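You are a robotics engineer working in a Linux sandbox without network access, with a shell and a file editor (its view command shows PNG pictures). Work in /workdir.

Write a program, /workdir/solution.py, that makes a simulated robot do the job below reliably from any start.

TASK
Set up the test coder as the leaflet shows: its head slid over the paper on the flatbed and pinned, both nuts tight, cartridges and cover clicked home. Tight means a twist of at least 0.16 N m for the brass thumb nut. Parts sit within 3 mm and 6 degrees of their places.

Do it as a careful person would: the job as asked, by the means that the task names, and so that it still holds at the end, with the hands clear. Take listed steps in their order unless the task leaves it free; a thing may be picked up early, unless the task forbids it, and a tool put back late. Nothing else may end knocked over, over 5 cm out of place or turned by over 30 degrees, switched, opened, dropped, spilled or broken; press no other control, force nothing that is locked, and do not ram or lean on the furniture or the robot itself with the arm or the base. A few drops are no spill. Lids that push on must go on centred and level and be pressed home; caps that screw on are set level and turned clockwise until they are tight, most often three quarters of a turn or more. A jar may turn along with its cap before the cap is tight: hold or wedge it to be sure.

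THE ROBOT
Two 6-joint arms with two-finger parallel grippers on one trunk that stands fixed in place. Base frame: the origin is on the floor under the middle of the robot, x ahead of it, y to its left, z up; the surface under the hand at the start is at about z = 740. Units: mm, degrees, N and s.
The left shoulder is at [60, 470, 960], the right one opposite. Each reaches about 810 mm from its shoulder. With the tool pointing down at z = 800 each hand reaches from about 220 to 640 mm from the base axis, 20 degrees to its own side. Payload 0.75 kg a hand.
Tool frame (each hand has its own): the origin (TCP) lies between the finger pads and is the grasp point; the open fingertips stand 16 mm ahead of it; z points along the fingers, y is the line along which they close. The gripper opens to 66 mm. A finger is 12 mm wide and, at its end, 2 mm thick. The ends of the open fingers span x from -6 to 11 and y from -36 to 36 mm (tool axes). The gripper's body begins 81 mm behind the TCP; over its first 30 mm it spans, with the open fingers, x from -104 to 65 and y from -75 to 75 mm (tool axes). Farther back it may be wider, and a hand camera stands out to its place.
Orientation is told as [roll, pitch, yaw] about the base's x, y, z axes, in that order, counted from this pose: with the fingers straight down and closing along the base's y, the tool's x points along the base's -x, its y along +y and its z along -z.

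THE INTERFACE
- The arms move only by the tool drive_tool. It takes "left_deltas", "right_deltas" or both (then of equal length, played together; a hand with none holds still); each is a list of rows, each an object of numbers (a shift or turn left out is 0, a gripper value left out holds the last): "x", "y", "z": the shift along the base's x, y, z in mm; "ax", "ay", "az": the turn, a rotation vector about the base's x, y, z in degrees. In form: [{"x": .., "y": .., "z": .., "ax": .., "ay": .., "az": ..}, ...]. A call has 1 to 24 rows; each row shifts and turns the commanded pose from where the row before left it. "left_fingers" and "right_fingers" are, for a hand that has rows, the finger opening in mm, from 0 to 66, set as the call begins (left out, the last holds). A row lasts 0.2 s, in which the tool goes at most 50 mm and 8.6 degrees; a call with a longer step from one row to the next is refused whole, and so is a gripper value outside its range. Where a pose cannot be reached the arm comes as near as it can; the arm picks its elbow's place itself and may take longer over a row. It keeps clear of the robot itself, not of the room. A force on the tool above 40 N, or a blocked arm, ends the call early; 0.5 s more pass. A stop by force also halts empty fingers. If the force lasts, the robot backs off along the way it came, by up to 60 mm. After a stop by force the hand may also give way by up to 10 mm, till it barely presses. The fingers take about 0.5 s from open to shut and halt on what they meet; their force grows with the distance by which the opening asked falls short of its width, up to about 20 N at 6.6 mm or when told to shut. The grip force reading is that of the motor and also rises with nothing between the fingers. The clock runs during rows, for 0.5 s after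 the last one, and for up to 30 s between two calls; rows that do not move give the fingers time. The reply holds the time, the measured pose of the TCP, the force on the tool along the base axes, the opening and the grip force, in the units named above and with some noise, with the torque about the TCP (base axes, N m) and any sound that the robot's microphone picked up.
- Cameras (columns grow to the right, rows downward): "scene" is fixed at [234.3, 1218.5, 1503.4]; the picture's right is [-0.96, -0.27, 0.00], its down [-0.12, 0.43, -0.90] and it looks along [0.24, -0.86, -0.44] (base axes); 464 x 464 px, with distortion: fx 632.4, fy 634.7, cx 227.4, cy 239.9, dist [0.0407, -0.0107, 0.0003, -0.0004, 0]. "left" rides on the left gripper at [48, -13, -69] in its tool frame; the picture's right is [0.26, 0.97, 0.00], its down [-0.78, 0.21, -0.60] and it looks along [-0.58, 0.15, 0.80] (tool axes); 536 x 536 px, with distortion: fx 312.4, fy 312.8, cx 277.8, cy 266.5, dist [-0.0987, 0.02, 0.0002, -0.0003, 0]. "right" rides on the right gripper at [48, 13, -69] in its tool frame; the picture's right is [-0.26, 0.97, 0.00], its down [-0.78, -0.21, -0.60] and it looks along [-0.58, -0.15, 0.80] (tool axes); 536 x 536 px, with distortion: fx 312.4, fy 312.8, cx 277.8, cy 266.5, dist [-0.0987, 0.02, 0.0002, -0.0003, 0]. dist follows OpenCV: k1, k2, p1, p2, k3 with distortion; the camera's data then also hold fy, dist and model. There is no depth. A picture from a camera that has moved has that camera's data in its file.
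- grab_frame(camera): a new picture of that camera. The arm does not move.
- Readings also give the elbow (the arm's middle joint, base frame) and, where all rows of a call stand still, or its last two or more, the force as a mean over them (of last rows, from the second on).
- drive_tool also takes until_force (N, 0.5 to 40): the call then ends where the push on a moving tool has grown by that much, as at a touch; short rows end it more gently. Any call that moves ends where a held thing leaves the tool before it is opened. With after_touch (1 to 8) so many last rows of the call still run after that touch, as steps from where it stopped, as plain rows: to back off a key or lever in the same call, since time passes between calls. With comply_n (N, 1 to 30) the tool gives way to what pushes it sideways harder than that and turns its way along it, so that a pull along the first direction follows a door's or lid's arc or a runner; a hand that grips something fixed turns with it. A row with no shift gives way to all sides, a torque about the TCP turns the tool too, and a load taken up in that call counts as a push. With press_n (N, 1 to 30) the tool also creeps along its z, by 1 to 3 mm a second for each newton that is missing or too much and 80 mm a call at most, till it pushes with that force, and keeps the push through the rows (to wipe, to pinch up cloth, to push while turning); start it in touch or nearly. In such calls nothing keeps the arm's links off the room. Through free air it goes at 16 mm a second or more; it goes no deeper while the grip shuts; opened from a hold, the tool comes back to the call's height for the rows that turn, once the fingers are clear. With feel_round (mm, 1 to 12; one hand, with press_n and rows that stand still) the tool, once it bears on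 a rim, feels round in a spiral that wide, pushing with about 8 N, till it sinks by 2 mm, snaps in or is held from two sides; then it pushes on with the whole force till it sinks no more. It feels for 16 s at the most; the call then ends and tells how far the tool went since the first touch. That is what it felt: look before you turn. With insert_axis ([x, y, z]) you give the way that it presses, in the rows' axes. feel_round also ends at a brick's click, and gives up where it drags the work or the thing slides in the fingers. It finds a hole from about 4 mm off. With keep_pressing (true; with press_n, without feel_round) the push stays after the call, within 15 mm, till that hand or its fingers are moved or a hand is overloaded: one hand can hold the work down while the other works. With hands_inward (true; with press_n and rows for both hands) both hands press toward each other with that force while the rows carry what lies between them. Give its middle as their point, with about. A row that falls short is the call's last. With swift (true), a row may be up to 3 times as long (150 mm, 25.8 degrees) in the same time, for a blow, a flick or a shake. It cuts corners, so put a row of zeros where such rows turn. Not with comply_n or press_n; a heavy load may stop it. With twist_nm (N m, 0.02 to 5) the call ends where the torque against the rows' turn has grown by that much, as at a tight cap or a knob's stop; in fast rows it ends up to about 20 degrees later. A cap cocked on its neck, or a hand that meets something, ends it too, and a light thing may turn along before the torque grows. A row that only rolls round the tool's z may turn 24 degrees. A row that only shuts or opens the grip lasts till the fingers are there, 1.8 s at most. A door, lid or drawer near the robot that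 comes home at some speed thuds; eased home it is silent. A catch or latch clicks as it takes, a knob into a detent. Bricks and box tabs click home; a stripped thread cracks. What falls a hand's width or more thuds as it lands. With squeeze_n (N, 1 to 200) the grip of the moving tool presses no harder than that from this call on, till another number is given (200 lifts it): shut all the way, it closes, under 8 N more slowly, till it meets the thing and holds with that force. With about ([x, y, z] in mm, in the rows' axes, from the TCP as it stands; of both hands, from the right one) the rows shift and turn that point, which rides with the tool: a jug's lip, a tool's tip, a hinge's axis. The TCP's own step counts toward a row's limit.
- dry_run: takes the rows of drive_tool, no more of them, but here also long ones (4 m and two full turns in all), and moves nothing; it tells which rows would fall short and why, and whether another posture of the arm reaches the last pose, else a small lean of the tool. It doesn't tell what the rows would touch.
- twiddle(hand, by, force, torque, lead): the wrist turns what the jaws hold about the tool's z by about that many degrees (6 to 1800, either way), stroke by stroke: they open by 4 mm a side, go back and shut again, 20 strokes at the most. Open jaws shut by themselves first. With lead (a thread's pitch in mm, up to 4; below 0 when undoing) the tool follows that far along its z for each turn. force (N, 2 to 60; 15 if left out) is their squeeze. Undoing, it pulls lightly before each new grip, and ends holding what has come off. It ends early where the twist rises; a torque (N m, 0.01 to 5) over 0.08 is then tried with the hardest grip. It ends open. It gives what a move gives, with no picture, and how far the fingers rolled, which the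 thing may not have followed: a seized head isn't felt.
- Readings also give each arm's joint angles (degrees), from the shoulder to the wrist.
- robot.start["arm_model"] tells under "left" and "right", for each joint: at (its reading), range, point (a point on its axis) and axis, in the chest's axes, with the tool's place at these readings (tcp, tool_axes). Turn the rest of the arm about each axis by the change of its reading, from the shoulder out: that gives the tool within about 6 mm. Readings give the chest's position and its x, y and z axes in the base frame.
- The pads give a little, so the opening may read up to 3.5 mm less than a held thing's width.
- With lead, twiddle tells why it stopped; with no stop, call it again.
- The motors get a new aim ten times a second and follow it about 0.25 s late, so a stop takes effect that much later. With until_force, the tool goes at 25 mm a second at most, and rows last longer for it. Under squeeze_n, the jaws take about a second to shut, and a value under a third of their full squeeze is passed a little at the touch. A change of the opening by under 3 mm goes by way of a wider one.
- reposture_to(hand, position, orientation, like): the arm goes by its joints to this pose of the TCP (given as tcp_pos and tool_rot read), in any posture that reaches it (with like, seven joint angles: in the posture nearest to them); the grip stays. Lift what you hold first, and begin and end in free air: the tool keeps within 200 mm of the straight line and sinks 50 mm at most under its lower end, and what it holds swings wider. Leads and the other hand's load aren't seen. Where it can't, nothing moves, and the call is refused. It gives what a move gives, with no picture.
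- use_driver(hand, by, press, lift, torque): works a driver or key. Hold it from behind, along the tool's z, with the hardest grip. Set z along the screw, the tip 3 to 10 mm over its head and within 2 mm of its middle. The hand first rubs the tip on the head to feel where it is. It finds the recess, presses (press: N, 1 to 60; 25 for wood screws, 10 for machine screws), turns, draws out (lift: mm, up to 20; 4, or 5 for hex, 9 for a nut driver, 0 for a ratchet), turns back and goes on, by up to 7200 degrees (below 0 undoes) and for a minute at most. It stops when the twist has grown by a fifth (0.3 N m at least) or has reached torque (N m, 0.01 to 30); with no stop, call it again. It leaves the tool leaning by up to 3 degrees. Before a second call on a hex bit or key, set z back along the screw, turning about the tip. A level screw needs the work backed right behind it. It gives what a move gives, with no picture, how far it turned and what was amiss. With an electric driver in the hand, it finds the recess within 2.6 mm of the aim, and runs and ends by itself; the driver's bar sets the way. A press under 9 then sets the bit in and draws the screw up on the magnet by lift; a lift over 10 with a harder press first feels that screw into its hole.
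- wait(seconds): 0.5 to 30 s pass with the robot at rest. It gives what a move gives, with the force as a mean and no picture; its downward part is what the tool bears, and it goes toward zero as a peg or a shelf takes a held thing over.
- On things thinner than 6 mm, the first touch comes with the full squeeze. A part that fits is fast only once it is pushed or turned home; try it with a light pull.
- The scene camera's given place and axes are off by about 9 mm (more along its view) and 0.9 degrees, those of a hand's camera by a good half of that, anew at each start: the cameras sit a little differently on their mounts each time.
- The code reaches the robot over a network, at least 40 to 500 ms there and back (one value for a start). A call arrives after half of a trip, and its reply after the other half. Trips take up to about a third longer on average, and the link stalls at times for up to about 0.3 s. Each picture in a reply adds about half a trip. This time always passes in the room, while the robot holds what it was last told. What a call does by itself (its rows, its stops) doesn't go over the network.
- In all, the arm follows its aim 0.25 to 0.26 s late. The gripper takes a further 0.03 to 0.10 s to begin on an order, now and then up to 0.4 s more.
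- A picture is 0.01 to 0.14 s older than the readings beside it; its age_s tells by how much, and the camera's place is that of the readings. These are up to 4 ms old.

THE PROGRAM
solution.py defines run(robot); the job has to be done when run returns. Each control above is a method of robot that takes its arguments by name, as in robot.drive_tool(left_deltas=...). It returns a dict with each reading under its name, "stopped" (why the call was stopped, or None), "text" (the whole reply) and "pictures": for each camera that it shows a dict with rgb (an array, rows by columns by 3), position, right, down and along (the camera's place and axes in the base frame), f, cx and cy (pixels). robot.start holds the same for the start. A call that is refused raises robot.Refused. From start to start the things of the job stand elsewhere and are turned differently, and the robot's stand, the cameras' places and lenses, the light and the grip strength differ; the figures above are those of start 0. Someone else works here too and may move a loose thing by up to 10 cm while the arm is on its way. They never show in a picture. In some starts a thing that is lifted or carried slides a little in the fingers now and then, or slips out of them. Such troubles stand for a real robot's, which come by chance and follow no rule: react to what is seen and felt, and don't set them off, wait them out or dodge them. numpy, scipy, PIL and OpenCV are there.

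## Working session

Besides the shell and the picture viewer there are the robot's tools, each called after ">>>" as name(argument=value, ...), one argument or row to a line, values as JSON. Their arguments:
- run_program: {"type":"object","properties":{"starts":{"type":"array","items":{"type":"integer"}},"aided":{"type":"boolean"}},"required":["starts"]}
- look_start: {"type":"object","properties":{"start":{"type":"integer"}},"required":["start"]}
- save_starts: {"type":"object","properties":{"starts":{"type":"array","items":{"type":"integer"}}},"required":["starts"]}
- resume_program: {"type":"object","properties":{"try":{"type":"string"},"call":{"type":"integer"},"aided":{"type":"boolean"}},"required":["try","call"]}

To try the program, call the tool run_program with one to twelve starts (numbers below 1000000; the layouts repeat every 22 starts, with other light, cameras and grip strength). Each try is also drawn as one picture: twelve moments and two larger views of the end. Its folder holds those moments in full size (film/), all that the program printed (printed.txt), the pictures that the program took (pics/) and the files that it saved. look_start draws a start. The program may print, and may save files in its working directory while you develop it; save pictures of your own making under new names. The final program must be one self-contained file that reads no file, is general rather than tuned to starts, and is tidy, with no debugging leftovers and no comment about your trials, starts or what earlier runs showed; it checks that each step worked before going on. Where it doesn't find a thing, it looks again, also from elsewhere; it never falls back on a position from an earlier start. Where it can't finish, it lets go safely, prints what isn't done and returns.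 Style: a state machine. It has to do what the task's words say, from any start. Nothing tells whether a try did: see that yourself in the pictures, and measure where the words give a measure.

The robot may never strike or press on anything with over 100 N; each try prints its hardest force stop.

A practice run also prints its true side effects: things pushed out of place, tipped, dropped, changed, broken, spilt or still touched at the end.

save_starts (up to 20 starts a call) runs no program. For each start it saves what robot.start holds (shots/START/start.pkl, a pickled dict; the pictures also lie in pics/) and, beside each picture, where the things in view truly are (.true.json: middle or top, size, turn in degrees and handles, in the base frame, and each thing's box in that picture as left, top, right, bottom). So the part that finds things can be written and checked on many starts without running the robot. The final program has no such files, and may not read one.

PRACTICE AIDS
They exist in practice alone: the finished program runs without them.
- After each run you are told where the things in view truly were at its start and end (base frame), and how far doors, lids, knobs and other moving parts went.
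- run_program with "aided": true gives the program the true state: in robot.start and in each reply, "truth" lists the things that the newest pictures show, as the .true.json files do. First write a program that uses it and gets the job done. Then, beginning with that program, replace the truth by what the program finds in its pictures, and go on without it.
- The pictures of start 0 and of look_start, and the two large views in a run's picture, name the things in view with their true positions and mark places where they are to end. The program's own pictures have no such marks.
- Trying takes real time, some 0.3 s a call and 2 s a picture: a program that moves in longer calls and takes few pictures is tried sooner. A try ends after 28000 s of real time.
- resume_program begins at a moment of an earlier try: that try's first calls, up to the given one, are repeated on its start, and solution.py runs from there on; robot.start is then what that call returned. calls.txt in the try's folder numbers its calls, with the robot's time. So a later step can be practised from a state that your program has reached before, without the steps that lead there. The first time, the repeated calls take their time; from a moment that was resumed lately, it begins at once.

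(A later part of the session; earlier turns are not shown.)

```bash
cd /workdir; wc -l src/* dev/*.py tools/*.py; cat src/p1_*.py
```

```text
   237 src/p10_hand.py
   236 src/p11_handling.py
   216 src/p12_job.py
   210 src/p1_geometry.py
   201 src/p2_vision.py
    60 src/p3_gripper.py
    71 src/p4_things.py
   310 src/p5_arm.py
    89 src/p6_sight.py
   149 src/p7_parts.py
   274 src/p8_plan.py
   183 src/p9_find.py
    20 dev/armlog.py
    20 dev/base0.py
    57 dev/data.py
    24 dev/kin0.py
    13 dev/lay.py
    10 dev/logs.py
    98 dev/old_collect.py
    20 dev/partmodels.py
    37 dev/pfit.py
    51 dev/pmodel.py
    48 dev/pmodel2.py
    43 dev/rec.py
    12 dev/recorder.py
    43 dev/x_enter.py
    10 dev/x_hand.py
     2 dev/x_nut.py
    20 dev/x_servo.py
    30 dev/x_survey.py
    52 tools/ba.py
    19 tools/ba2.py
     8 tools/build.py
    36 tools/cal1.py
     8 tools/cal2.py
    37 tools/cal3.py
    11 tools/cal4.py
    22 tools/cal5.py
    10 tools/cal6.py
    11 tools/ed.py
    27 tools/fake.py
    30 tools/fing.py
    45 tools/fing2.py
    19 tools/layouts.py
    11 tools/sheet.py
    16 tools/t1.py
    10 tools/t_arm.py
    24 tools/t_arm2.py
    18 tools/t_arm3.py
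    17 tools/t_bear.py
    10 tools/t_calls.py
    23 tools/t_col.py
    10 tools/t_crops.py
    19 tools/t_dims.py
     9 tools/t_drift.py
    11 tools/t_drift2.py
    26 tools/t_exh.py
    20 tools/t_find.py
    13 tools/t_hand.py
     8 tools/t_hard.py
    14 tools/t_held.py
    30 tools/t_inhand.py
    11 tools/t_inhand2.py
    17 tools/t_inhand3.py
    10 tools/t_inhand4.py
    31 tools/t_leaf.py
     8 tools/t_look.py
    16 tools/t_parts.py
    31 tools/t_plan.py
    40 tools/t_play.py
    18 tools/t_reach.py
    13 tools/t_seats.py
     8 tools/t_target.py
     7 tools/t_truth.py
    26 tools/tri.py
    18 tools/v6.py
    15 tools/zoom.py
  3687 total
import copy
import functools
import itertools

import cv2
import numpy as np
from scipy.spatial import ConvexHull
from scipy.spatial.transform import Rotation

# ---------------------------------------------------------------------------------------------
# Geometry. Poses are 4 x 4 matrices; lengths are in mm and angles in degrees.
# ---------------------------------------------------------------------------------------------

say = lambda *a: None  # local
EX, EY, EZ = np.eye(3)
RAD = np.pi / 180


def unit(v):
    v = np.asarray(v, float)
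    return v / np.maximum(np.linalg.norm(v, axis=-1, keepdims=True), 1e-12)


def turn(vector):
    """Rotation matrix of a rotation vector."""
    return cv2.Rodrigues(np.asarray(vector, float) * RAD)[0]


def turn_of(R):
    """Rotation vector of a rotation matrix."""
    return Rotation.from_matrix(R[:3, :3]).as_rotvec(degrees=True)


def pose(p=(0, 0, 0), R=None):
    T = np.eye(4)
    T[:3, 3] = p
    if R is not None:
        T[:3, :3] = R
    return T


def spin(angle, axis=EZ):
    return pose(R=turn(angle * axis))


def inverse(T):
    return pose(-T[:3, :3].T @ T[:3, 3], T[:3, :3].T)


def apply(T, X):
    return np.asarray(X, float) @ T[:3, :3].T + T[:3, 3]


def shifted(T, d):
    """The pose T moved by d along the outer axes."""
    return pose(T[:3, 3] + d, T[:3, :3])


def from_vector(v):
    return pose(v[:3], turn(v[3:]))


def to_vector(T):
    return np.r_[T[:3, 3], turn_of(T)]


def difference(A, B):
    """Shift and turn, along the outer axes, that take the pose B to the pose A."""
    return np.r_[A[:3, 3] - B[:3, 3], turn_of(A[:3, :3] @ B[:3, :3].T)]


def displaced(T, d):
    return pose(T[:3, 3] + d[:3], turn(d[3:]) @ T[:3, :3])


def angle_between(a, b):
    return np.arccos(np.clip(unit(a) @ unit(b), -1, 1)) / RAD


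def turn_onto(a, b):
    """The least rotation that takes the direction a to the direction b."""
    return turn(unit(np.cross(a, b)) * angle_between(a, b))


def rectangle(x0, x1, y0, y1):
    return np.array([(x0, y0), (x1, y0), (x1, y1), (x0, y1)], float)


def circle(x, y, r, sides=32):
    a = np.arange(sides) * 2 * np.pi / sides
    return np.c_[x + r * np.cos(a), y + r * np.sin(a)]


class Shape:
    """Convex solids, with points along the edges that a camera may see of them.

    An edge point is a row of: place, tangent, the normals of the two faces that meet there, the
    way out of the thing, a colour key (inside less outside; zero for any contrast), the weight as
    an outline and the weight as a crease.
    """

    PLACE, TANGENT, FACE_A, FACE_B, OUT, KEY = (slice(k, k + 3) for k in range(0, 18, 3))
    OUTLINE, CREASE = 18, 19

    def __init__(self, step=3.0):
        self.step = step
        self.edges = np.zeros((0, 20))
        self.solids = []
        self.corners = []

    def line(self, a, b, face_a, face_b, out, key, outline, crease, frame):
        a, b = np.asarray(a, float), np.asarray(b, float)
        count = max(1, int(np.linalg.norm(b - a) / self.step + 0.5))
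        places = a + np.outer((np.arange(count) + 0.5) / count, b - a)
        ways = np.array([unit(b - a), face_a, face_b, unit(out)]) @ frame[:3, :3].T
        rest = np.r_[ways.ravel(), key, outline, crease]
        self.edges = np.vstack([self.edges, np.c_[apply(frame, places), np.tile(rest, (count, 1))]])

    def prism(self, outline, z0, z1, key=(0, 0, 0), weight=1.0, crease=0.6, foot=1.0, head=1.0,
              frame=np.eye(4)):
        """A solid over a convex counter-clockwise outline; one of many sides counts as round."""
        outline = np.asarray(outline, float)
        ahead = np.roll(outline, -1, 0)
        normals = unit(np.c_[(ahead - outline)[:, ::-1] * (1, -1), np.zeros(len(outline))])
        is_round = len(outline) > 12
        for a, b, n, before in zip(outline, ahead, normals, np.roll(normals, 1, 0)):
            for z, cap, share in ((z0, -EZ, foot), (z1, EZ, head)):
                if weight * share:
                    self.line((*a, z), (*b, z), n, cap, n + cap, key, weight * share, crease * share, frame)
            if weight:
                self.line((*a, z0), (*a, z1), n, before, n + before, key, weight,
                          0 if is_round else crease, frame)
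        keep = slice(None, None, max(1, len(outline) // 12) if is_round else 1)
        planes = np.c_[normals, -(normals[:, :2] * outline).sum(1)][keep]
        planes = np.vstack([planes, (0, 0, -1, z0), (0, 0, 1, -z1)])
        self.solids.append(planes @ inverse(frame))
        self.corners.append(apply(frame, [(*p, z) for p in outline[keep] for z in (z0, z1)]))
        return self

    def box(self, x0, x1, y0, y1, z0, z1, **style):
        return self.prism(rectangle(x0, x1, y0, y1), z0, z1, **style)

    def cylinder(self, x, y, r, z0, z1, **style):
        return self.prism(circle(x, y, r, 32 if r > 5 else 16), z0, z1, **style)

    def hull(self, points):
        """A solid round these points, with no edges to look for."""
        points = np.asarray(points, float)
        self.solids.append(np.unique(ConvexHull(points).equations.round(5), axis=0))
        self.corners.append(points)
        return self

    def patch(self, outline, z, key=(0, 0, 0), weight=1.0, sides=None, frame=np.eye(4)):
        """A flat mark on a face whose normal is the frame's z."""
        for k, (a, b) in enumerate(zip(outline, np.roll(outline, -1, 0))):
            if sides is None or k in sides:
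                out = (b[1] - a[1], a[0] - b[0], 0)
                self.line((*a, z), (*b, z), EZ, EZ, out, key, weight, weight, frame)
        return self

    def hole(self, x, y, r, z, weight=1.5, frame=np.eye(4)):
        return self.patch(circle(x, y, r, 16 if r < 6 else 28), z, DARK, weight, frame=frame)

    def at(self, T):
        moved = Shape(self.step)
        moved.edges = self.edges.copy()
        moved.edges[:, :15] = (self.edges[:, :15].reshape(-1, 3) @ T[:3, :3].T).reshape(-1, 15)
        moved.edges[:, self.PLACE] += T[:3, 3]
        back = inverse(T)
        moved.solids = [planes @ back for planes in self.solids]
        moved.corners = [apply(T, c) for c in self.corners]
        return moved

    def __add__(self, other):
        both = Shape(self.step)
        both.edges = np.vstack([self.edges, other.edges])
        both.solids = self.solids + other.solids
        both.corners = self.corners + other.corners
        return both


DARK = (-0.58, -0.58, -0.58)
BRIGHT = (0.58, 0.58, 0.58)


def stacked(solids):
    return np.vstack(solids), np.cumsum([0] + [len(s) for s in solids[:-1]])


def hidden(eye, X, solids, skin=0.4):
    """Which of the points X a solid hides from the eye."""
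    if not solids or not len(X):
        return np.zeros(len(X), bool)
    planes, starts = stacked(solids)
    planes = planes.astype(np.float32)
    near = (planes[:, :3] @ eye + planes[:, 3] + skin).astype(np.float32)[:, None]
    far = planes[:, :3] @ X.T.astype(np.float32) + (planes[:, 3:] + skin)
    with np.errstate(divide="ignore", invalid="ignore"):
        t = near / (near - far)
    enter = np.where(near > 0, np.where(far >= 0, 2, t), 0)
    leave = np.where((near <= 0) & (far > 0), t, 1)
    return (np.maximum.reduceat(enter, starts) < np.minimum.reduceat(leave, starts)).any(0)


def clearance(X, solids):
    """How far, at the least, each of the points X lies from the solids (below zero: inside)."""
    if not solids:
        return np.full(len(X), 1e3)
    planes, starts = stacked(solids)
    return np.maximum.reduceat(planes[:, :3] @ X.T + planes[:, 3:], starts).min(0)
```

```bash
cd /workdir; cat src/p2_*.py src/p3_*.py
```

```text
from p1_geometry import *  # local
# ---------------------------------------------------------------------------------------------
# Pictures, and fitting shapes to the edges in them.
# ---------------------------------------------------------------------------------------------


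class View:
    """One picture of a hand camera. `pose` is the best estimate of where it was taken from."""

    def __init__(self, picture):
        self.rgb = np.ascontiguousarray(picture["rgb"][:, :, :3])
        self.size = np.array(self.rgb.shape[1::-1])
        self.focal = np.array([picture["f"], picture.get("fy", picture["f"])], float)
        self.centre = np.array([picture["cx"], picture["cy"]], float)
        self.dist = np.array(picture.get("dist", np.zeros(5)), float)
        axes = np.array([picture["right"], picture["down"], picture["along"]], float).T
        self.told = pose(picture["position"], Rotation.from_matrix(axes).as_matrix())
        self.pose = self.told
        self.tones = cv2.GaussianBlur(self.rgb.astype(np.float32), (0, 0), 0.7) + 25
        self.glare = cv2.erode(np.minimum(1, np.maximum(0, self.tones.min(2) - 255) / 15), np.ones((3, 3)))
        self.blind = np.zeros(self.rgb.shape[:2], bool)

    @property
    def eye(self):
        return self.pose[:3, 3]

    def seen_from(self, T):
        """The same picture, taken to be seen from another pose."""
        view = copy.copy(self)
        view.pose = T
        return view

    def project(self, X):
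        """Pixels of the points X; those far outside the field of view come to lie off the picture."""
        Y = (np.asarray(X, float) - self.eye) @ self.pose[:3, :3]
        depth = np.maximum(Y[..., 2], 1e-3)
        x, y = Y[..., 0] / depth, Y[..., 1] / depth
        r2 = np.minimum(x * x + y * y, 3.0)
        k1, k2, p1, p2, k3 = self.dist
        radial = 1 + r2 * (k1 + r2 * (k2 + r2 * k3))
        u = x * radial + 2 * p1 * x * y + p2 * (r2 + 2 * x * x)
        v = y * radial + p1 * (r2 + 2 * y * y) + 2 * p2 * x * y
        return np.clip(np.stack([u, v], -1) * self.focal + self.centre, -5000, 5000)

    def rays(self, pixels):
        K = np.array([[self.focal[0], 0, self.centre[0]], [0, self.focal[1], self.centre[1]], [0, 0, 1]])
        flat = cv2.undistortPoints(np.asarray(pixels, float).reshape(-1, 1, 2), K, self.dist)[:, 0]
        return unit(np.c_[flat, np.ones(len(flat))]) @ self.pose[:3, :3].T

    def on_level(self, pixels, z):
        """Where the rays through these pixels meet the level z."""
        rays = self.rays(pixels)
        return self.eye + rays * ((z - self.eye[2]) / np.minimum(rays[:, 2], -1e-3))[:, None]

    def shows(self, pixels, border=3):
        inside = ((pixels > border) & (pixels < self.size - 1 - border)).all(-1)
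        cell = np.clip(pixels + 0.5, 0, self.size - 1).astype(int)
        return inside & ~self.blind[cell[..., 1], cell[..., 0]]

    def outline_mask(self, shape):
        """The pixels that the shape covers."""
        mask = np.zeros(self.rgb.shape[:2], np.uint8)
        for corners in shape.corners:
            points = (corners[:, None] + corners).reshape(-1, 3) / 2
            points = points[(points - self.eye) @ self.pose[:3, 2] > 2]
            if len(points) > 2:
                hull = cv2.convexHull(np.round(self.project(points) * 8).astype(np.int32))
                cv2.fillConvexPoly(mask, hull, 1, shift=3)
        return mask.astype(bool)

    def sample(self, image, pixels):
        pixels = pixels.astype(np.float32)
        return cv2.remap(image, pixels[..., 0], pixels[..., 1], cv2.INTER_LINEAR,
                         borderMode=cv2.BORDER_REPLICATE)


class Trace:
    """The edge points of a placed shape that a view should show."""

    def __init__(self, view, shape, others=()):
        edges = shape.edges
        to_eye = unit(view.eye - edges[:, Shape.PLACE])
        facing_a = (edges[:, Shape.FACE_A] * to_eye).sum(1)
        facing_b = (edges[:, Shape.FACE_B] * to_eye).sum(1)
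        outline = (facing_a > 0) != (facing_b > 0)
        weight = np.where(outline, edges[:, Shape.OUTLINE], edges[:, Shape.CREASE])
        weight = weight * (outline | (np.minimum(facing_a, facing_b) > 0.1))
        pixels = view.project(edges[:, Shape.PLACE])
        index = np.flatnonzero((weight > 0) & view.shows(pixels))
        index = index[~hidden(view.eye, edges[index, Shape.PLACE], shape.solids + list(others))]
        edges, pixels = edges[index], pixels[index]
        places = edges[:, Shape.PLACE]
        along = view.project(places + 0.1 * edges[:, Shape.TANGENT]) - pixels
        across = unit(along)[:, ::-1] * (1, -1)
        outward = ((view.project(places + 0.1 * edges[:, Shape.OUT]) - pixels) * across).sum(1)
        is_patch = (edges[:, Shape.FACE_A] * edges[:, Shape.FACE_B]).sum(1) > 0.999
        self.view, self.index, self.places, self.pixels = view, index, places, pixels
        self.across = across * np.where(outward < 0, -1, 1)[:, None]
        self.outline = outline[index]
        self.key = edges[:, Shape.KEY] * (self.outline | is_patch)[:, None]
        self.weight = weight[index] * np.minimum(1, np.linalg.norm(along, axis=1) * 10 * shape.step / 3)
        self.weight *= 1 - 0.8 * view.glare[pixels[:, 1].astype(int), pixels[:, 0].astype(int)]

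    def contrast(self, reach):
        """Strength of the edge that each point stands for, at whole pixels across it."""
        offsets = np.arange(-reach - 1, reach + 2)
        line = self.pixels[:, None] + offsets[:, None] * self.across[:, None]
        side = self.across[:, None, ::-1] * (1.2, -1.2)
        tones = sum(self.view.sample(self.view.tones, line + k * side) for k in (-1, 0, 1)) / 3
        tones = np.log(tones) if reach > 5 else tones / tones.mean(1, keepdims=True)
        fall = (tones[:, :-2] - tones[:, 2:]) / 2
        keyed = np.maximum((fall * self.key[:, None]).sum(2), 0)
        strength = np.where(self.key.any(1)[:, None], keyed, np.linalg.norm(fall, axis=2))
        return strength * self.view.shows(line[:, 1:-1], 1)

    def search(self, reach, least=0.02):
        """For each point the offset of the likeliest edge within reach, and the trust in it."""
        strength = self.contrast(reach + 1)
        left, mid, right = strength[:, :-2], strength[:, 1:-1], strength[:, 2:]
        peak = (mid >= left) & (mid > right) & (mid > least)
        offsets = np.arange(-reach, reach + 1)
        merit = peak * np.sqrt(np.minimum(mid, 0.3)) * np.exp(-0.5 * (offsets / (0.7 * reach)) ** 2)
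        best = merit.argmax(1)
        rows = np.arange(len(best))
        a, b, c = left[rows, best], mid[rows, best], right[rows, best]
        fine = np.clip(0.5 * (a - c) / np.minimum(a - 2 * b + c, -1e-9), -0.5, 0.5)
        return offsets[best] + fine, peak[rows, best] * np.minimum(1, b / (3 * least))

    def slopes(self, frame):
        """How each point moves across its edge when the shape shifts or turns in this frame."""
        moves = np.stack([self.view.project(self.places + 0.05 * axis) - self.pixels
                          for axis in frame[:3, :3].T], 1) / 0.05
        by_shift = (moves * self.across[:, None]).sum(2)
        return np.c_[by_shift, np.cross(apply(inverse(frame), self.places), by_shift) * RAD]


class Fit:
    """A fitted pose, its covariance, the share of expected edges found and how many were expected."""

    def __init__(self, T, covariance, share, expected):
        self.pose, self.covariance, self.share, self.expected = T, covariance, share, expected
        self.evidence = expected * (share - 0.4)


def likeliest(fits):
    return max(fits, key=lambda fit: fit.evidence)


def fit_shape(views, shape, guess, spread, reaches=(8, 5, 3, 2), frame=None, others=(), prior=None):
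    """Moves the shape from the guess until its edges lie on those in the views.

    `spread` tells how far it may shift and turn, along the axes and about the origin of `frame`,
    from the pose `prior` (the guess, unless given). A list of shapes gives one for each view.
    """
    shapes = shape if isinstance(shape, list) else [shape] * len(views)
    prior = guess if prior is None else prior
    frame = prior if frame is None else frame
    stiffness = np.diag(1 / np.square(np.asarray(spread, float)))
    offset = to_vector(inverse(frame) @ guess @ inverse(prior) @ frame)
    T, normal, share, expected = guess, stiffness, 0.0, 0.0
    for reach in reaches:
        traces = [Trace(view, each.at(T), others) for view, each in zip(views, shapes)]
        traces = [t for t in traces if len(t.index)]
        if not traces:
            return Fit(T, np.linalg.inv(stiffness), 0.0, 0.0)
        found = [t.search(reach) for t in traces]
        gaps, trust = (np.concatenate(column) for column in zip(*found))
        weight = np.concatenate([t.weight for t in traces])
        J = np.vstack([t.slopes(pose(apply(frame, offset[:3]), frame[:3, :3])) for t in traces])
        step = np.zeros(6)
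        for width in np.geomspace(reach, max(0.6, reach / 4), 5):
            w = weight * trust / (1 + ((gaps - J @ step) / width) ** 2) ** 2 / (1.5 + reach / 4) ** 2
            normal = J.T @ (J * w[:, None]) + stiffness
            step = np.linalg.solve(normal, J.T @ (w * gaps) - stiffness @ offset)
        offset = to_vector(displaced(from_vector(offset), step))
        T = frame @ from_vector(offset) @ inverse(frame) @ prior
        expected = weight.sum()
        share = (weight * trust * np.exp(-0.5 * ((gaps - J @ step) / 1.2) ** 2)).sum() / max(expected, 1e-6)
    return Fit(T, np.linalg.inv(normal), share, expected)


def best_moves(trace, frame, moves, count, reach=40, blur=2.0):
    """Of many small moves of a shape (rows of shift and turn), those that meet the most edges."""
    keep = np.flatnonzero(trace.weight > 0.2)[::max(1, len(trace.index) // 400)]
    strength = np.minimum(trace.contrast(reach)[keep] / 0.08, 1).astype(np.float32)
    strength = cv2.GaussianBlur(strength, (int(4 * blur) | 1, 1), blur)
    strength = np.pad(strength - strength.mean(1, keepdims=True), ((0, 0), (1, 1)))
    cells = np.rint(moves.astype(np.float32) @ trace.slopes(frame)[keep].T.astype(np.float32))
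    cells = np.clip(cells + reach + 1, 0, 2 * reach + 2).astype(np.int32)
    merit = strength[np.arange(len(keep)), cells] @ trace.weight[keep]
    chosen = []
    for k in np.argsort(-merit)[:400]:
        if all(np.abs(cells[k] - cells[j]).mean() > 2 * blur for j in chosen):
            chosen.append(k)
            if len(chosen) == count:
                break
    return moves[chosen], merit[chosen]


def grid(*axes):
    return np.array(list(itertools.product(*axes)), float)
from p2_vision import *  # local
# ---------------------------------------------------------------------------------------------
# The gripper, in its tool frame.
# ---------------------------------------------------------------------------------------------

OPEN = 66.0
TIP = np.array([2.5, 0.0, 16.0])
PINCH = np.array([2.5, 0.0, 10.0])

# Sections through a finger: z, the span in x, and the span in y beyond half the opening.
FINGER_SECTIONS = ((16.0, -2.0, 7.5, 0.0, 2.0), (-5.0, -9.7, 13.0, 2.1, 12.0), (-32.0, -19.5, 18.5, 4.8, 23.0),
                   (-48.0, -25.5, 28.5, 6.0, 26.0), (-68.0, -26.0, 24.0, 6.0, 27.0))
# Boxes round the rest of the hand: the spans in x, y and z.
HAND_BOXES = ((-27, 22, -76, 76, -104, -77), (36, 66, -22, 22, -94, -68), (-115, -27, -26, 26, -142, -95),
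              (-40, 25, -28, 28, -225, -104))


def finger_solids(opening):
    fingers = Shape()
    for side in (1, -1):
        rings = [[(x, side * (opening / 2 + y), z) for x in (x0, x1) for y in (y0, y1)]
                 for z, x0, x1, y0, y1 in FINGER_SECTIONS]
        fingers.hull(rings[0] + rings[1] + rings[2]).hull(rings[2] + rings[3] + rings[4])
    return fingers


def finger_edges(opening):
    """The outline of the fingers as their own camera sees it."""
    fingers = Shape(1.5)
    for side in (1, -1):
        def at(x, y, z):
            return np.array([x, side * (opening / 2 + y), z + 0.6])

        for a, b, out, weight in ((at(-2.46, 0.17, 13.56), at(-21.97, 5.62, -40), (-1, -side / 2, 0), 1),
                                  (at(-0.91, 0.01, 15.25), at(5.1, 0.1, 15.45), (0, -side, 0.3), 2),
                                  (at(7.96, 2.45, 14.27), at(15.95, 19.6, -25), (1, 0, 1), 1)):
            facing = unit((48, 0, -69) - a)
            fingers.line(a, b, facing, facing, out, DARK, weight, weight, np.eye(4))
    return fingers


def find_mount(views, nominal):
    """The camera's pose in the tool frame, from where its pictures show the fingers."""
    views = [view.seen_from(nominal) for view in views]
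    for view in views:
        view.blind = np.zeros_like(view.blind)
    shapes = [finger_edges(view.opening) for view in views]
    shifts = grid(*[np.arange(-13, 13.1, 1.0)] * 3)
    merit = np.zeros(len(shifts))
    for view, shape in zip(views, shapes):
        trace = Trace(view, shape)
        grey = cv2.GaussianBlur(np.log(view.tones).mean(2), (0, 0), 2.5)
        rise = np.dstack([cv2.Sobel(grey, cv2.CV_32F, *order) / 8 for order in ((1, 0), (0, 1))])
        pixels = view.project(trace.places[::5] + shifts[:, None])
        strength = (view.sample(rise, pixels) * trace.across[::5]).sum(2)
        merit += np.clip(strength, -0.05, 0.05) @ trace.weight[::5]
    frame = pose(nominal[:3, 3])
    fit = fit_shape(views, shapes, pose(shifts[merit.argmax()]), (5, 5, 5, 0.4, 0.4, 0.4), (8, 6, 4, 3, 2, 2),
                    frame, prior=np.eye(4))
    return inverse(fit.pose) @ nominal, fit.share
```

```bash
cd /workdir; cat src/p4_*.py src/p7_*.py
```

```text
from p3_gripper import *  # local
# ---------------------------------------------------------------------------------------------
# The coder. Its frame has the origin on the table, under the paper's middle line, with x away
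# from the robot. All planning is done in this frame.
# ---------------------------------------------------------------------------------------------

BED = 22.9
STUD_X, DOWEL_X, STUD_Y, STUD_TOP = -54.6, -22.6, 61.1, 47.0
FORK_X, FORK_TOP, FORK_END_TOP = -96.7, 44.6, 38.5
RAIL_X, CARRIAGE_TOP = 114.8, 121.7
HOLDER_X, HOLDER_TOP, BAY_FLOOR, BAY_PITCH = 34.4, 68.6, 33.0, 24.05
RING_Y, RING_TOP = 57.15, 64.1
RACK_X, RACK_Y, RACK_TOP = 120.4, -250.2, 14.6
HEAD_PARKED = 145.3

ALONG_Y = pose(R=turn((90, 0, 0)))
FACING_ROBOT = pose(R=np.array([[0, 0, -1], [-1, 0, 0], [0, 1, 0]]))


def ground(X):
    """The height of what a part would rest on at these places: the flatbed or the table."""
    return BED * ((X[..., 0] > -115) & (X[..., 0] < 132) & (X[..., 1] > -129) & (X[..., 1] < 230))


def on_rack(X):
    return (np.abs(X[..., 0] - 90) < 52) & (np.abs(X[..., 1] - RACK_Y) < 76)


def coder_frame():
    """The flatbed with its paper, studs, forks and rail, and the rack beside it."""
    s = Shape(4.0)
    s.box(-114.8, 132, -129, 229.6, 0, 22, weight=0.2, crease=0, head=0)
    s.patch(rectangle(-110.9, 94.1, 49.2, 222.3), BED, weight=0.6, sides=(1, 2, 3))
    s.patch(rectangle(-110.9, 94.1, -122.3, -49.2), BED, weight=0.6, sides=(0, 1, 3))
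    s.patch(rectangle(-113.4, 130, -49.2, 49.2), BED, (0.7, 0.6, -0.3), sides=(0, 2))
    for k in range(5):
        x = -110.8 + 52.1 * k
        s.patch(rectangle(x, x + 46, -43.4, 43.4), BED, (-0.3, -0.1, 0.95), 1.2, None if k < 4 else (3,))
    for side in (1, -1):
        s.cylinder(STUD_X, side * STUD_Y, 2.9, BED, STUD_TOP, weight=0.5, crease=0, head=0)
        s.cylinder(DOWEL_X, side * STUD_Y, 2.9, BED, 34, weight=0.5, crease=0, head=0)
        s.box(FORK_X - 10.9, FORK_X + 10.9, *sorted((side * 61.55, side * 65.05)), BED, FORK_END_TOP, crease=0.3)
        for way in (1, -1):
            prong = np.array([(4.6, BED), (10.9, BED), (10.9, FORK_TOP), (7.2, FORK_TOP), (4.6, 40.9)])
            s.prism((prong * (way, 1) + (FORK_X, 0))[::way], *sorted((side * 53.27, side * 61.05)),
                    crease=0.3, frame=ALONG_Y)
            s.box(*sorted((61.5 + way * 5.3, 61.5 + way * 11.8)), *sorted((RACK_Y + side * 52, RACK_Y + side * 60)),
                  1, 22.6, weight=0.5, crease=0.3, foot=0)
    s.cylinder(152, 43, 22, -57, 57, weight=0, frame=ALONG_Y)
    s.box(100.4, 128.7, 216.8, 228.1, 22, 116.5, weight=0.6, crease=0.2, foot=0)
    s.box(100.4, 128.7, -127.6, -116.6, 22, 116.5, weight=0.6, crease=0.2, foot=0)
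    s.box(104.6, 125, -120, 220, 79.3, 110.4).hole(RAIL_X, 0, 4.46, 110.4)
    s.box(101.3, 139.4, RACK_Y - 75, RACK_Y + 75, 0, RACK_TOP, foot=0)
    s.hole(RACK_X, RACK_Y + 40, 4.55, RACK_TOP).hole(RACK_X, RACK_Y - 40, 9.4, RACK_TOP)
    s.patch(rectangle(39.4, 101.3, RACK_Y - 75, RACK_Y + 75), 1, DARK, 0.5, (0, 2, 3))
    return s


def coder_head():
    """The carriage with the cartridge holder and the ring, standing over the paper."""
    s = Shape(3.0)
    s.box(94.6, 134.8, -31.7, 31.7, 113, CARRIAGE_TOP, foot=0).hole(RAIL_X, 0, 4.46, CARRIAGE_TOP)
    s.box(94.6, 103.5, -31.7, 31.7, 44, 114, weight=0.6, crease=0.3, head=0)
    s.box(126, 134.8, -31.7, 31.7, 70, 114, weight=0)
    s.box(57, 96, -19.8, 19.8, 48, 63.8, weight=0.5, crease=0.3, foot=0)
    s.box(10.05, 58.75, -38.4, 38.4, BAY_FLOOR, HOLDER_TOP, foot=0.3)
    for y in (-BAY_PITCH, 0, BAY_PITCH):
        s.patch(rectangle(HOLDER_X - 20.55, HOLDER_X + 20.55, y - 10.47, y + 10.47), HOLDER_TOP, DARK)
        s.patch(rectangle(y - 10.75, y + 10.75, 52, 67.3), -10.05, BRIGHT, 0.6, (1, 2, 3), FACING_ROBOT)
    s.cylinder(HOLDER_X, RING_Y, 14.55, 51.4, RING_TOP, weight=0.6, crease=0.4, foot=0.3)
    return s.hole(HOLDER_X, RING_Y, 9.36, RING_TOP, 0.8)
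from p6_sight import *  # local
# ---------------------------------------------------------------------------------------------
# The loose parts. A part's frame has its origin under its middle and z up, as it ends.
# ---------------------------------------------------------------------------------------------

KEYS = {"green": (-0.65, 0.75, -0.1), "yellow": (0.45, 0.35, -0.8), "orange": (0.75, -0.05, -0.7),
        "red": (0.8, -0.4, -0.4), "blue": (-0.6, -0.2, 0.8), "dark": (0, 0, 0)}


class Grasp:
    """A tool pose in a part's frame, with the part's width between the fingers."""

    def __init__(self, T, width, cost=0.0):
        self.pose, self.width, self.cost = T, width, cost


def grasps_round(point, axis, width, cost=0.0, pinch=PINCH):
    """The grasps that pinch at the point along the axis, from every side."""
    grasps = []
    for lean, y in itertools.product(np.arange(-180, 180, 7.5), (axis, -axis)):
        z = turn(lean * axis) @ (EY if axis is EZ else -EZ)
        R = np.c_[np.cross(y, z), y, z]
        grasps.append(Grasp(pose(point - R @ pinch, R), width, cost))
    return grasps


class Kind:
    """What is known of a sort of part.

    `grips` lists places to pinch it: the point, the closing axis, the width there and a cost.
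    `twins` are the turns about its axis that leave it the same, `stances` the ways it can rest.
    """

    def __init__(self, name, colour, shape, grips, twins, stances):
        self.name, self.colour, self.shape = name, colour, shape
        self.grasps = [grasp for grip in grips for grasp in grasps_round(*grip)]
        self.twins = np.array(twins)
        self.is_round = len(twins) > 2
        self.level_grip = 0.14 if self.is_round else 0.7
        self.points = np.vstack(shape.corners)
        self.middle = (self.points.min(0) + self.points.max(0)) / 2
        self.height = self.points[:, 2].max()
        self.radius = np.linalg.norm(self.points - self.middle, axis=1).max()
        self.insides = [c.mean(0) + 0.7 * ((c[:, None] + c).reshape(-1, 3)[::1 + len(c) // 4] / 2 - c.mean(0))
                        for c in shape.corners[:2]]
        self.skin = shape.edges[::max(1, len(shape.edges) // 60), Shape.PLACE]
        self.stances = [self.resting(turn(stance)) for stance in stances]

    def resting(self, R):
        middle = R @ self.middle
        return pose((-middle[0], -middle[1], -(self.points @ R.T)[:, 2].min()), R)


ROUND = [spin(a) for a in range(0, 360, 15)]
EITHER_WAY = [spin(0), spin(180)]


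def guide_kind():
    s = Shape(2.0).box(-27.9, 27.9, -10.9, 10.9, 0, 16, key=KEYS["green"])
    s.hole(-16, 0, 3.4, 16).hole(16, 0, 3.4, 16)
    grips = [((0, 0, 9.5), EY, 22), ((0, 0, 12.5), EY, 22, 1.5), ((0, 0, 9.5), EX, 56, 1.5), ((0, 0, 8), EZ, 16, 1)]
    grips += [((x, 0, 11), EY, 22, 2.5) for x in (-18, 18)]
    return Kind("paper guide", "green", s, grips, EITHER_WAY, [(0, 0, 0), (90, 0, 0)])


def nut_kind():
    s = Shape(1.5).cylinder(0, 0, 12.8, 6, 17.3).hole(0, 0, 3.1, 17.3).cylinder(0, 0, 7, 0, 6, weight=0.3, head=0)
    grips = [((0, 0, z), EY, 26, cost, PINCH * EZ) for z, cost in ((12, 0), (14, 1.5))]
    return Kind("thumb nut", "yellow", s, grips, ROUND, [(0, 0, 0), (180, 0, 0), (90, 0, 0)])


def roller_kind():
    axle = shifted(ALONG_Y, (0, 0, 11))
    s = Shape(2.0).cylinder(0, 0, 11, -49, 49, frame=axle)
    s.cylinder(0, 0, 4, 49, 60.5, frame=axle, foot=0).cylinder(0, 0, 4, -60.5, -49, frame=axle, head=0)
    return Kind("roller", "dark", s, [((0, 0, 10), EX, 22)], EITHER_WAY, [(0, 0, 0)])


def pin_kind():
    s = Shape(1.5).cylinder(0, 0, 9.9, 28, 49.3, key=KEYS["orange"]).cylinder(0, 0, 4, 6, 28, foot=0, head=0)
    s.cylinder(0, 0, 2.5, 0, 6, weight=0.5, head=0)
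    return Kind("lock pin", "orange", s, [((0, 0, 38.5), EY, 20), ((0, 0, 44), EY, 20, 2)], ROUND, [(0, 90, 0), (180, 0, 0)])


def eye_kind():
    s = Shape(1.5).cylinder(0, 0, 11.9, 24, 47, key=KEYS["yellow"]).cylinder(0, 0, 9, 0, 24, head=0, foot=0.3)
    s.cylinder(0, 0, 5, 47, 49, weight=0.5, foot=0.5)
    return Kind("photo eye", "yellow", s, [((0, 0, 36), EY, 24), ((0, 0, 41), EY, 24, 1)], ROUND, [(0, 0, 0), (0, 90, 0), (180, 0, 0)])


def cartridge_kind(name, colour):
    s = Shape(2.0).box(-19.8, 19.8, -9.9, 9.9, 0, 60, key=KEYS[colour])
    for side in EITHER_WAY:
        s.patch(rectangle(-16.2, 16.2, 16.7, 44.9), 9.9, BRIGHT, frame=side @ ALONG_Y)
    grips = [((0, 0, z), axis, width, cost) for z, cost in ((46, 0), (54, 1.5)) for axis, width in ((EX, 40), (EY, 20))]
    grips += [((x, 0, 53), EY, 20, 3) for x in (-12, 12)]
    return Kind(name + " cartridge", colour, s, grips, EITHER_WAY, [(0, 0, 0), (90, 0, 0), (0, 90, 0), (180, 0, 0)])


def cover_kind():
    profile = [(-24.4, 0), (24.4, 0), (24.4, 50.2), (-5.7, 50.2), (-24.4, 33.5)]
    s = Shape(2.0).prism(profile, -38.4, 38.4, frame=ALONG_Y)
    s.patch(rectangle(-34.4, 34.4, 21.5, 27.2), 24.4, BRIGHT, 1.5, frame=FACING_ROBOT)
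    grips = [((0, 0, 22), EX, 49), ((0, 0, 28), EX, 49, 0.7)] + [((0, y, 27), EX, 49, 3) for y in (-24, 24)]
    return Kind("cover", "dark", s, grips, [spin(0)],
                [(0, 0, 0), (0, 90, 0), (0, -90, 0), (90, 0, 0), (-90, 0, 0), (180, 0, 0)])


GUIDE, NUT, ROLLER, PIN, EYE, COVER = guide_kind(), nut_kind(), roller_kind(), pin_kind(), eye_kind(), cover_kind()
BLACK, BLUE, RED = cartridge_kind("black", "dark"), cartridge_kind("blue", "blue"), cartridge_kind("red", "red")
STOCK = {GUIDE: 2, NUT: 2, ROLLER: 1, PIN: 1, BLACK: 1, BLUE: 1, RED: 1, COVER: 1, EYE: 1}


class Part:
    """A part that has been found. While a hand holds it, `pose` is in that hand's tool frame."""

    def __init__(self, kind, T):
        self.kind, self.pose = kind, T
        self.holder = None
        self.seat = None
        self.restings = 0

    @property
    def shape(self):
        return self.kind.shape.at(self.pose)

    @property
    def middle(self):
        return apply(self.pose, self.kind.middle)


class Seat:
    """Where a part of some kind is to end, and how far above that it first meets the coder."""

    def __init__(self, kind, place, lead):
        self.kind, self.pose, self.lead = kind, pose(place), lead
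        self.is_on_head = place[0] > 0
        self.clicks = kind in (BLACK, BLUE, RED, COVER)


GUIDE_SEATS = [Seat(GUIDE, ((STUD_X + DOWEL_X) / 2, y, BED), STUD_TOP - BED) for y in (STUD_Y, -STUD_Y)]
NUT_SEATS = [Seat(NUT, (STUD_X, y, BED + 16), STUD_TOP - BED - 16) for y in (STUD_Y, -STUD_Y)]
ROLLER_SEAT = Seat(ROLLER, (FORK_X, 0, BED), FORK_END_TOP - BED - 7)
PIN_SEAT = Seat(PIN, (RAIL_X, 0, CARRIAGE_TOP - 27), 27)
BAY_SEATS = [Seat(kind, (HOLDER_X, y, BAY_FLOOR), HOLDER_TOP - BAY_FLOOR)
             for kind, y in ((BLACK, BAY_PITCH), (BLUE, 0), (RED, -BAY_PITCH))]
COVER_SEAT = Seat(COVER, (HOLDER_X, 0, HOLDER_TOP), BAY_FLOOR + 60 - HOLDER_TOP)
EYE_SEAT = Seat(EYE, (HOLDER_X, RING_Y, RING_TOP - 22), 22)
ROLLER_IN_RACK = pose((61.5, RACK_Y, 9))
```

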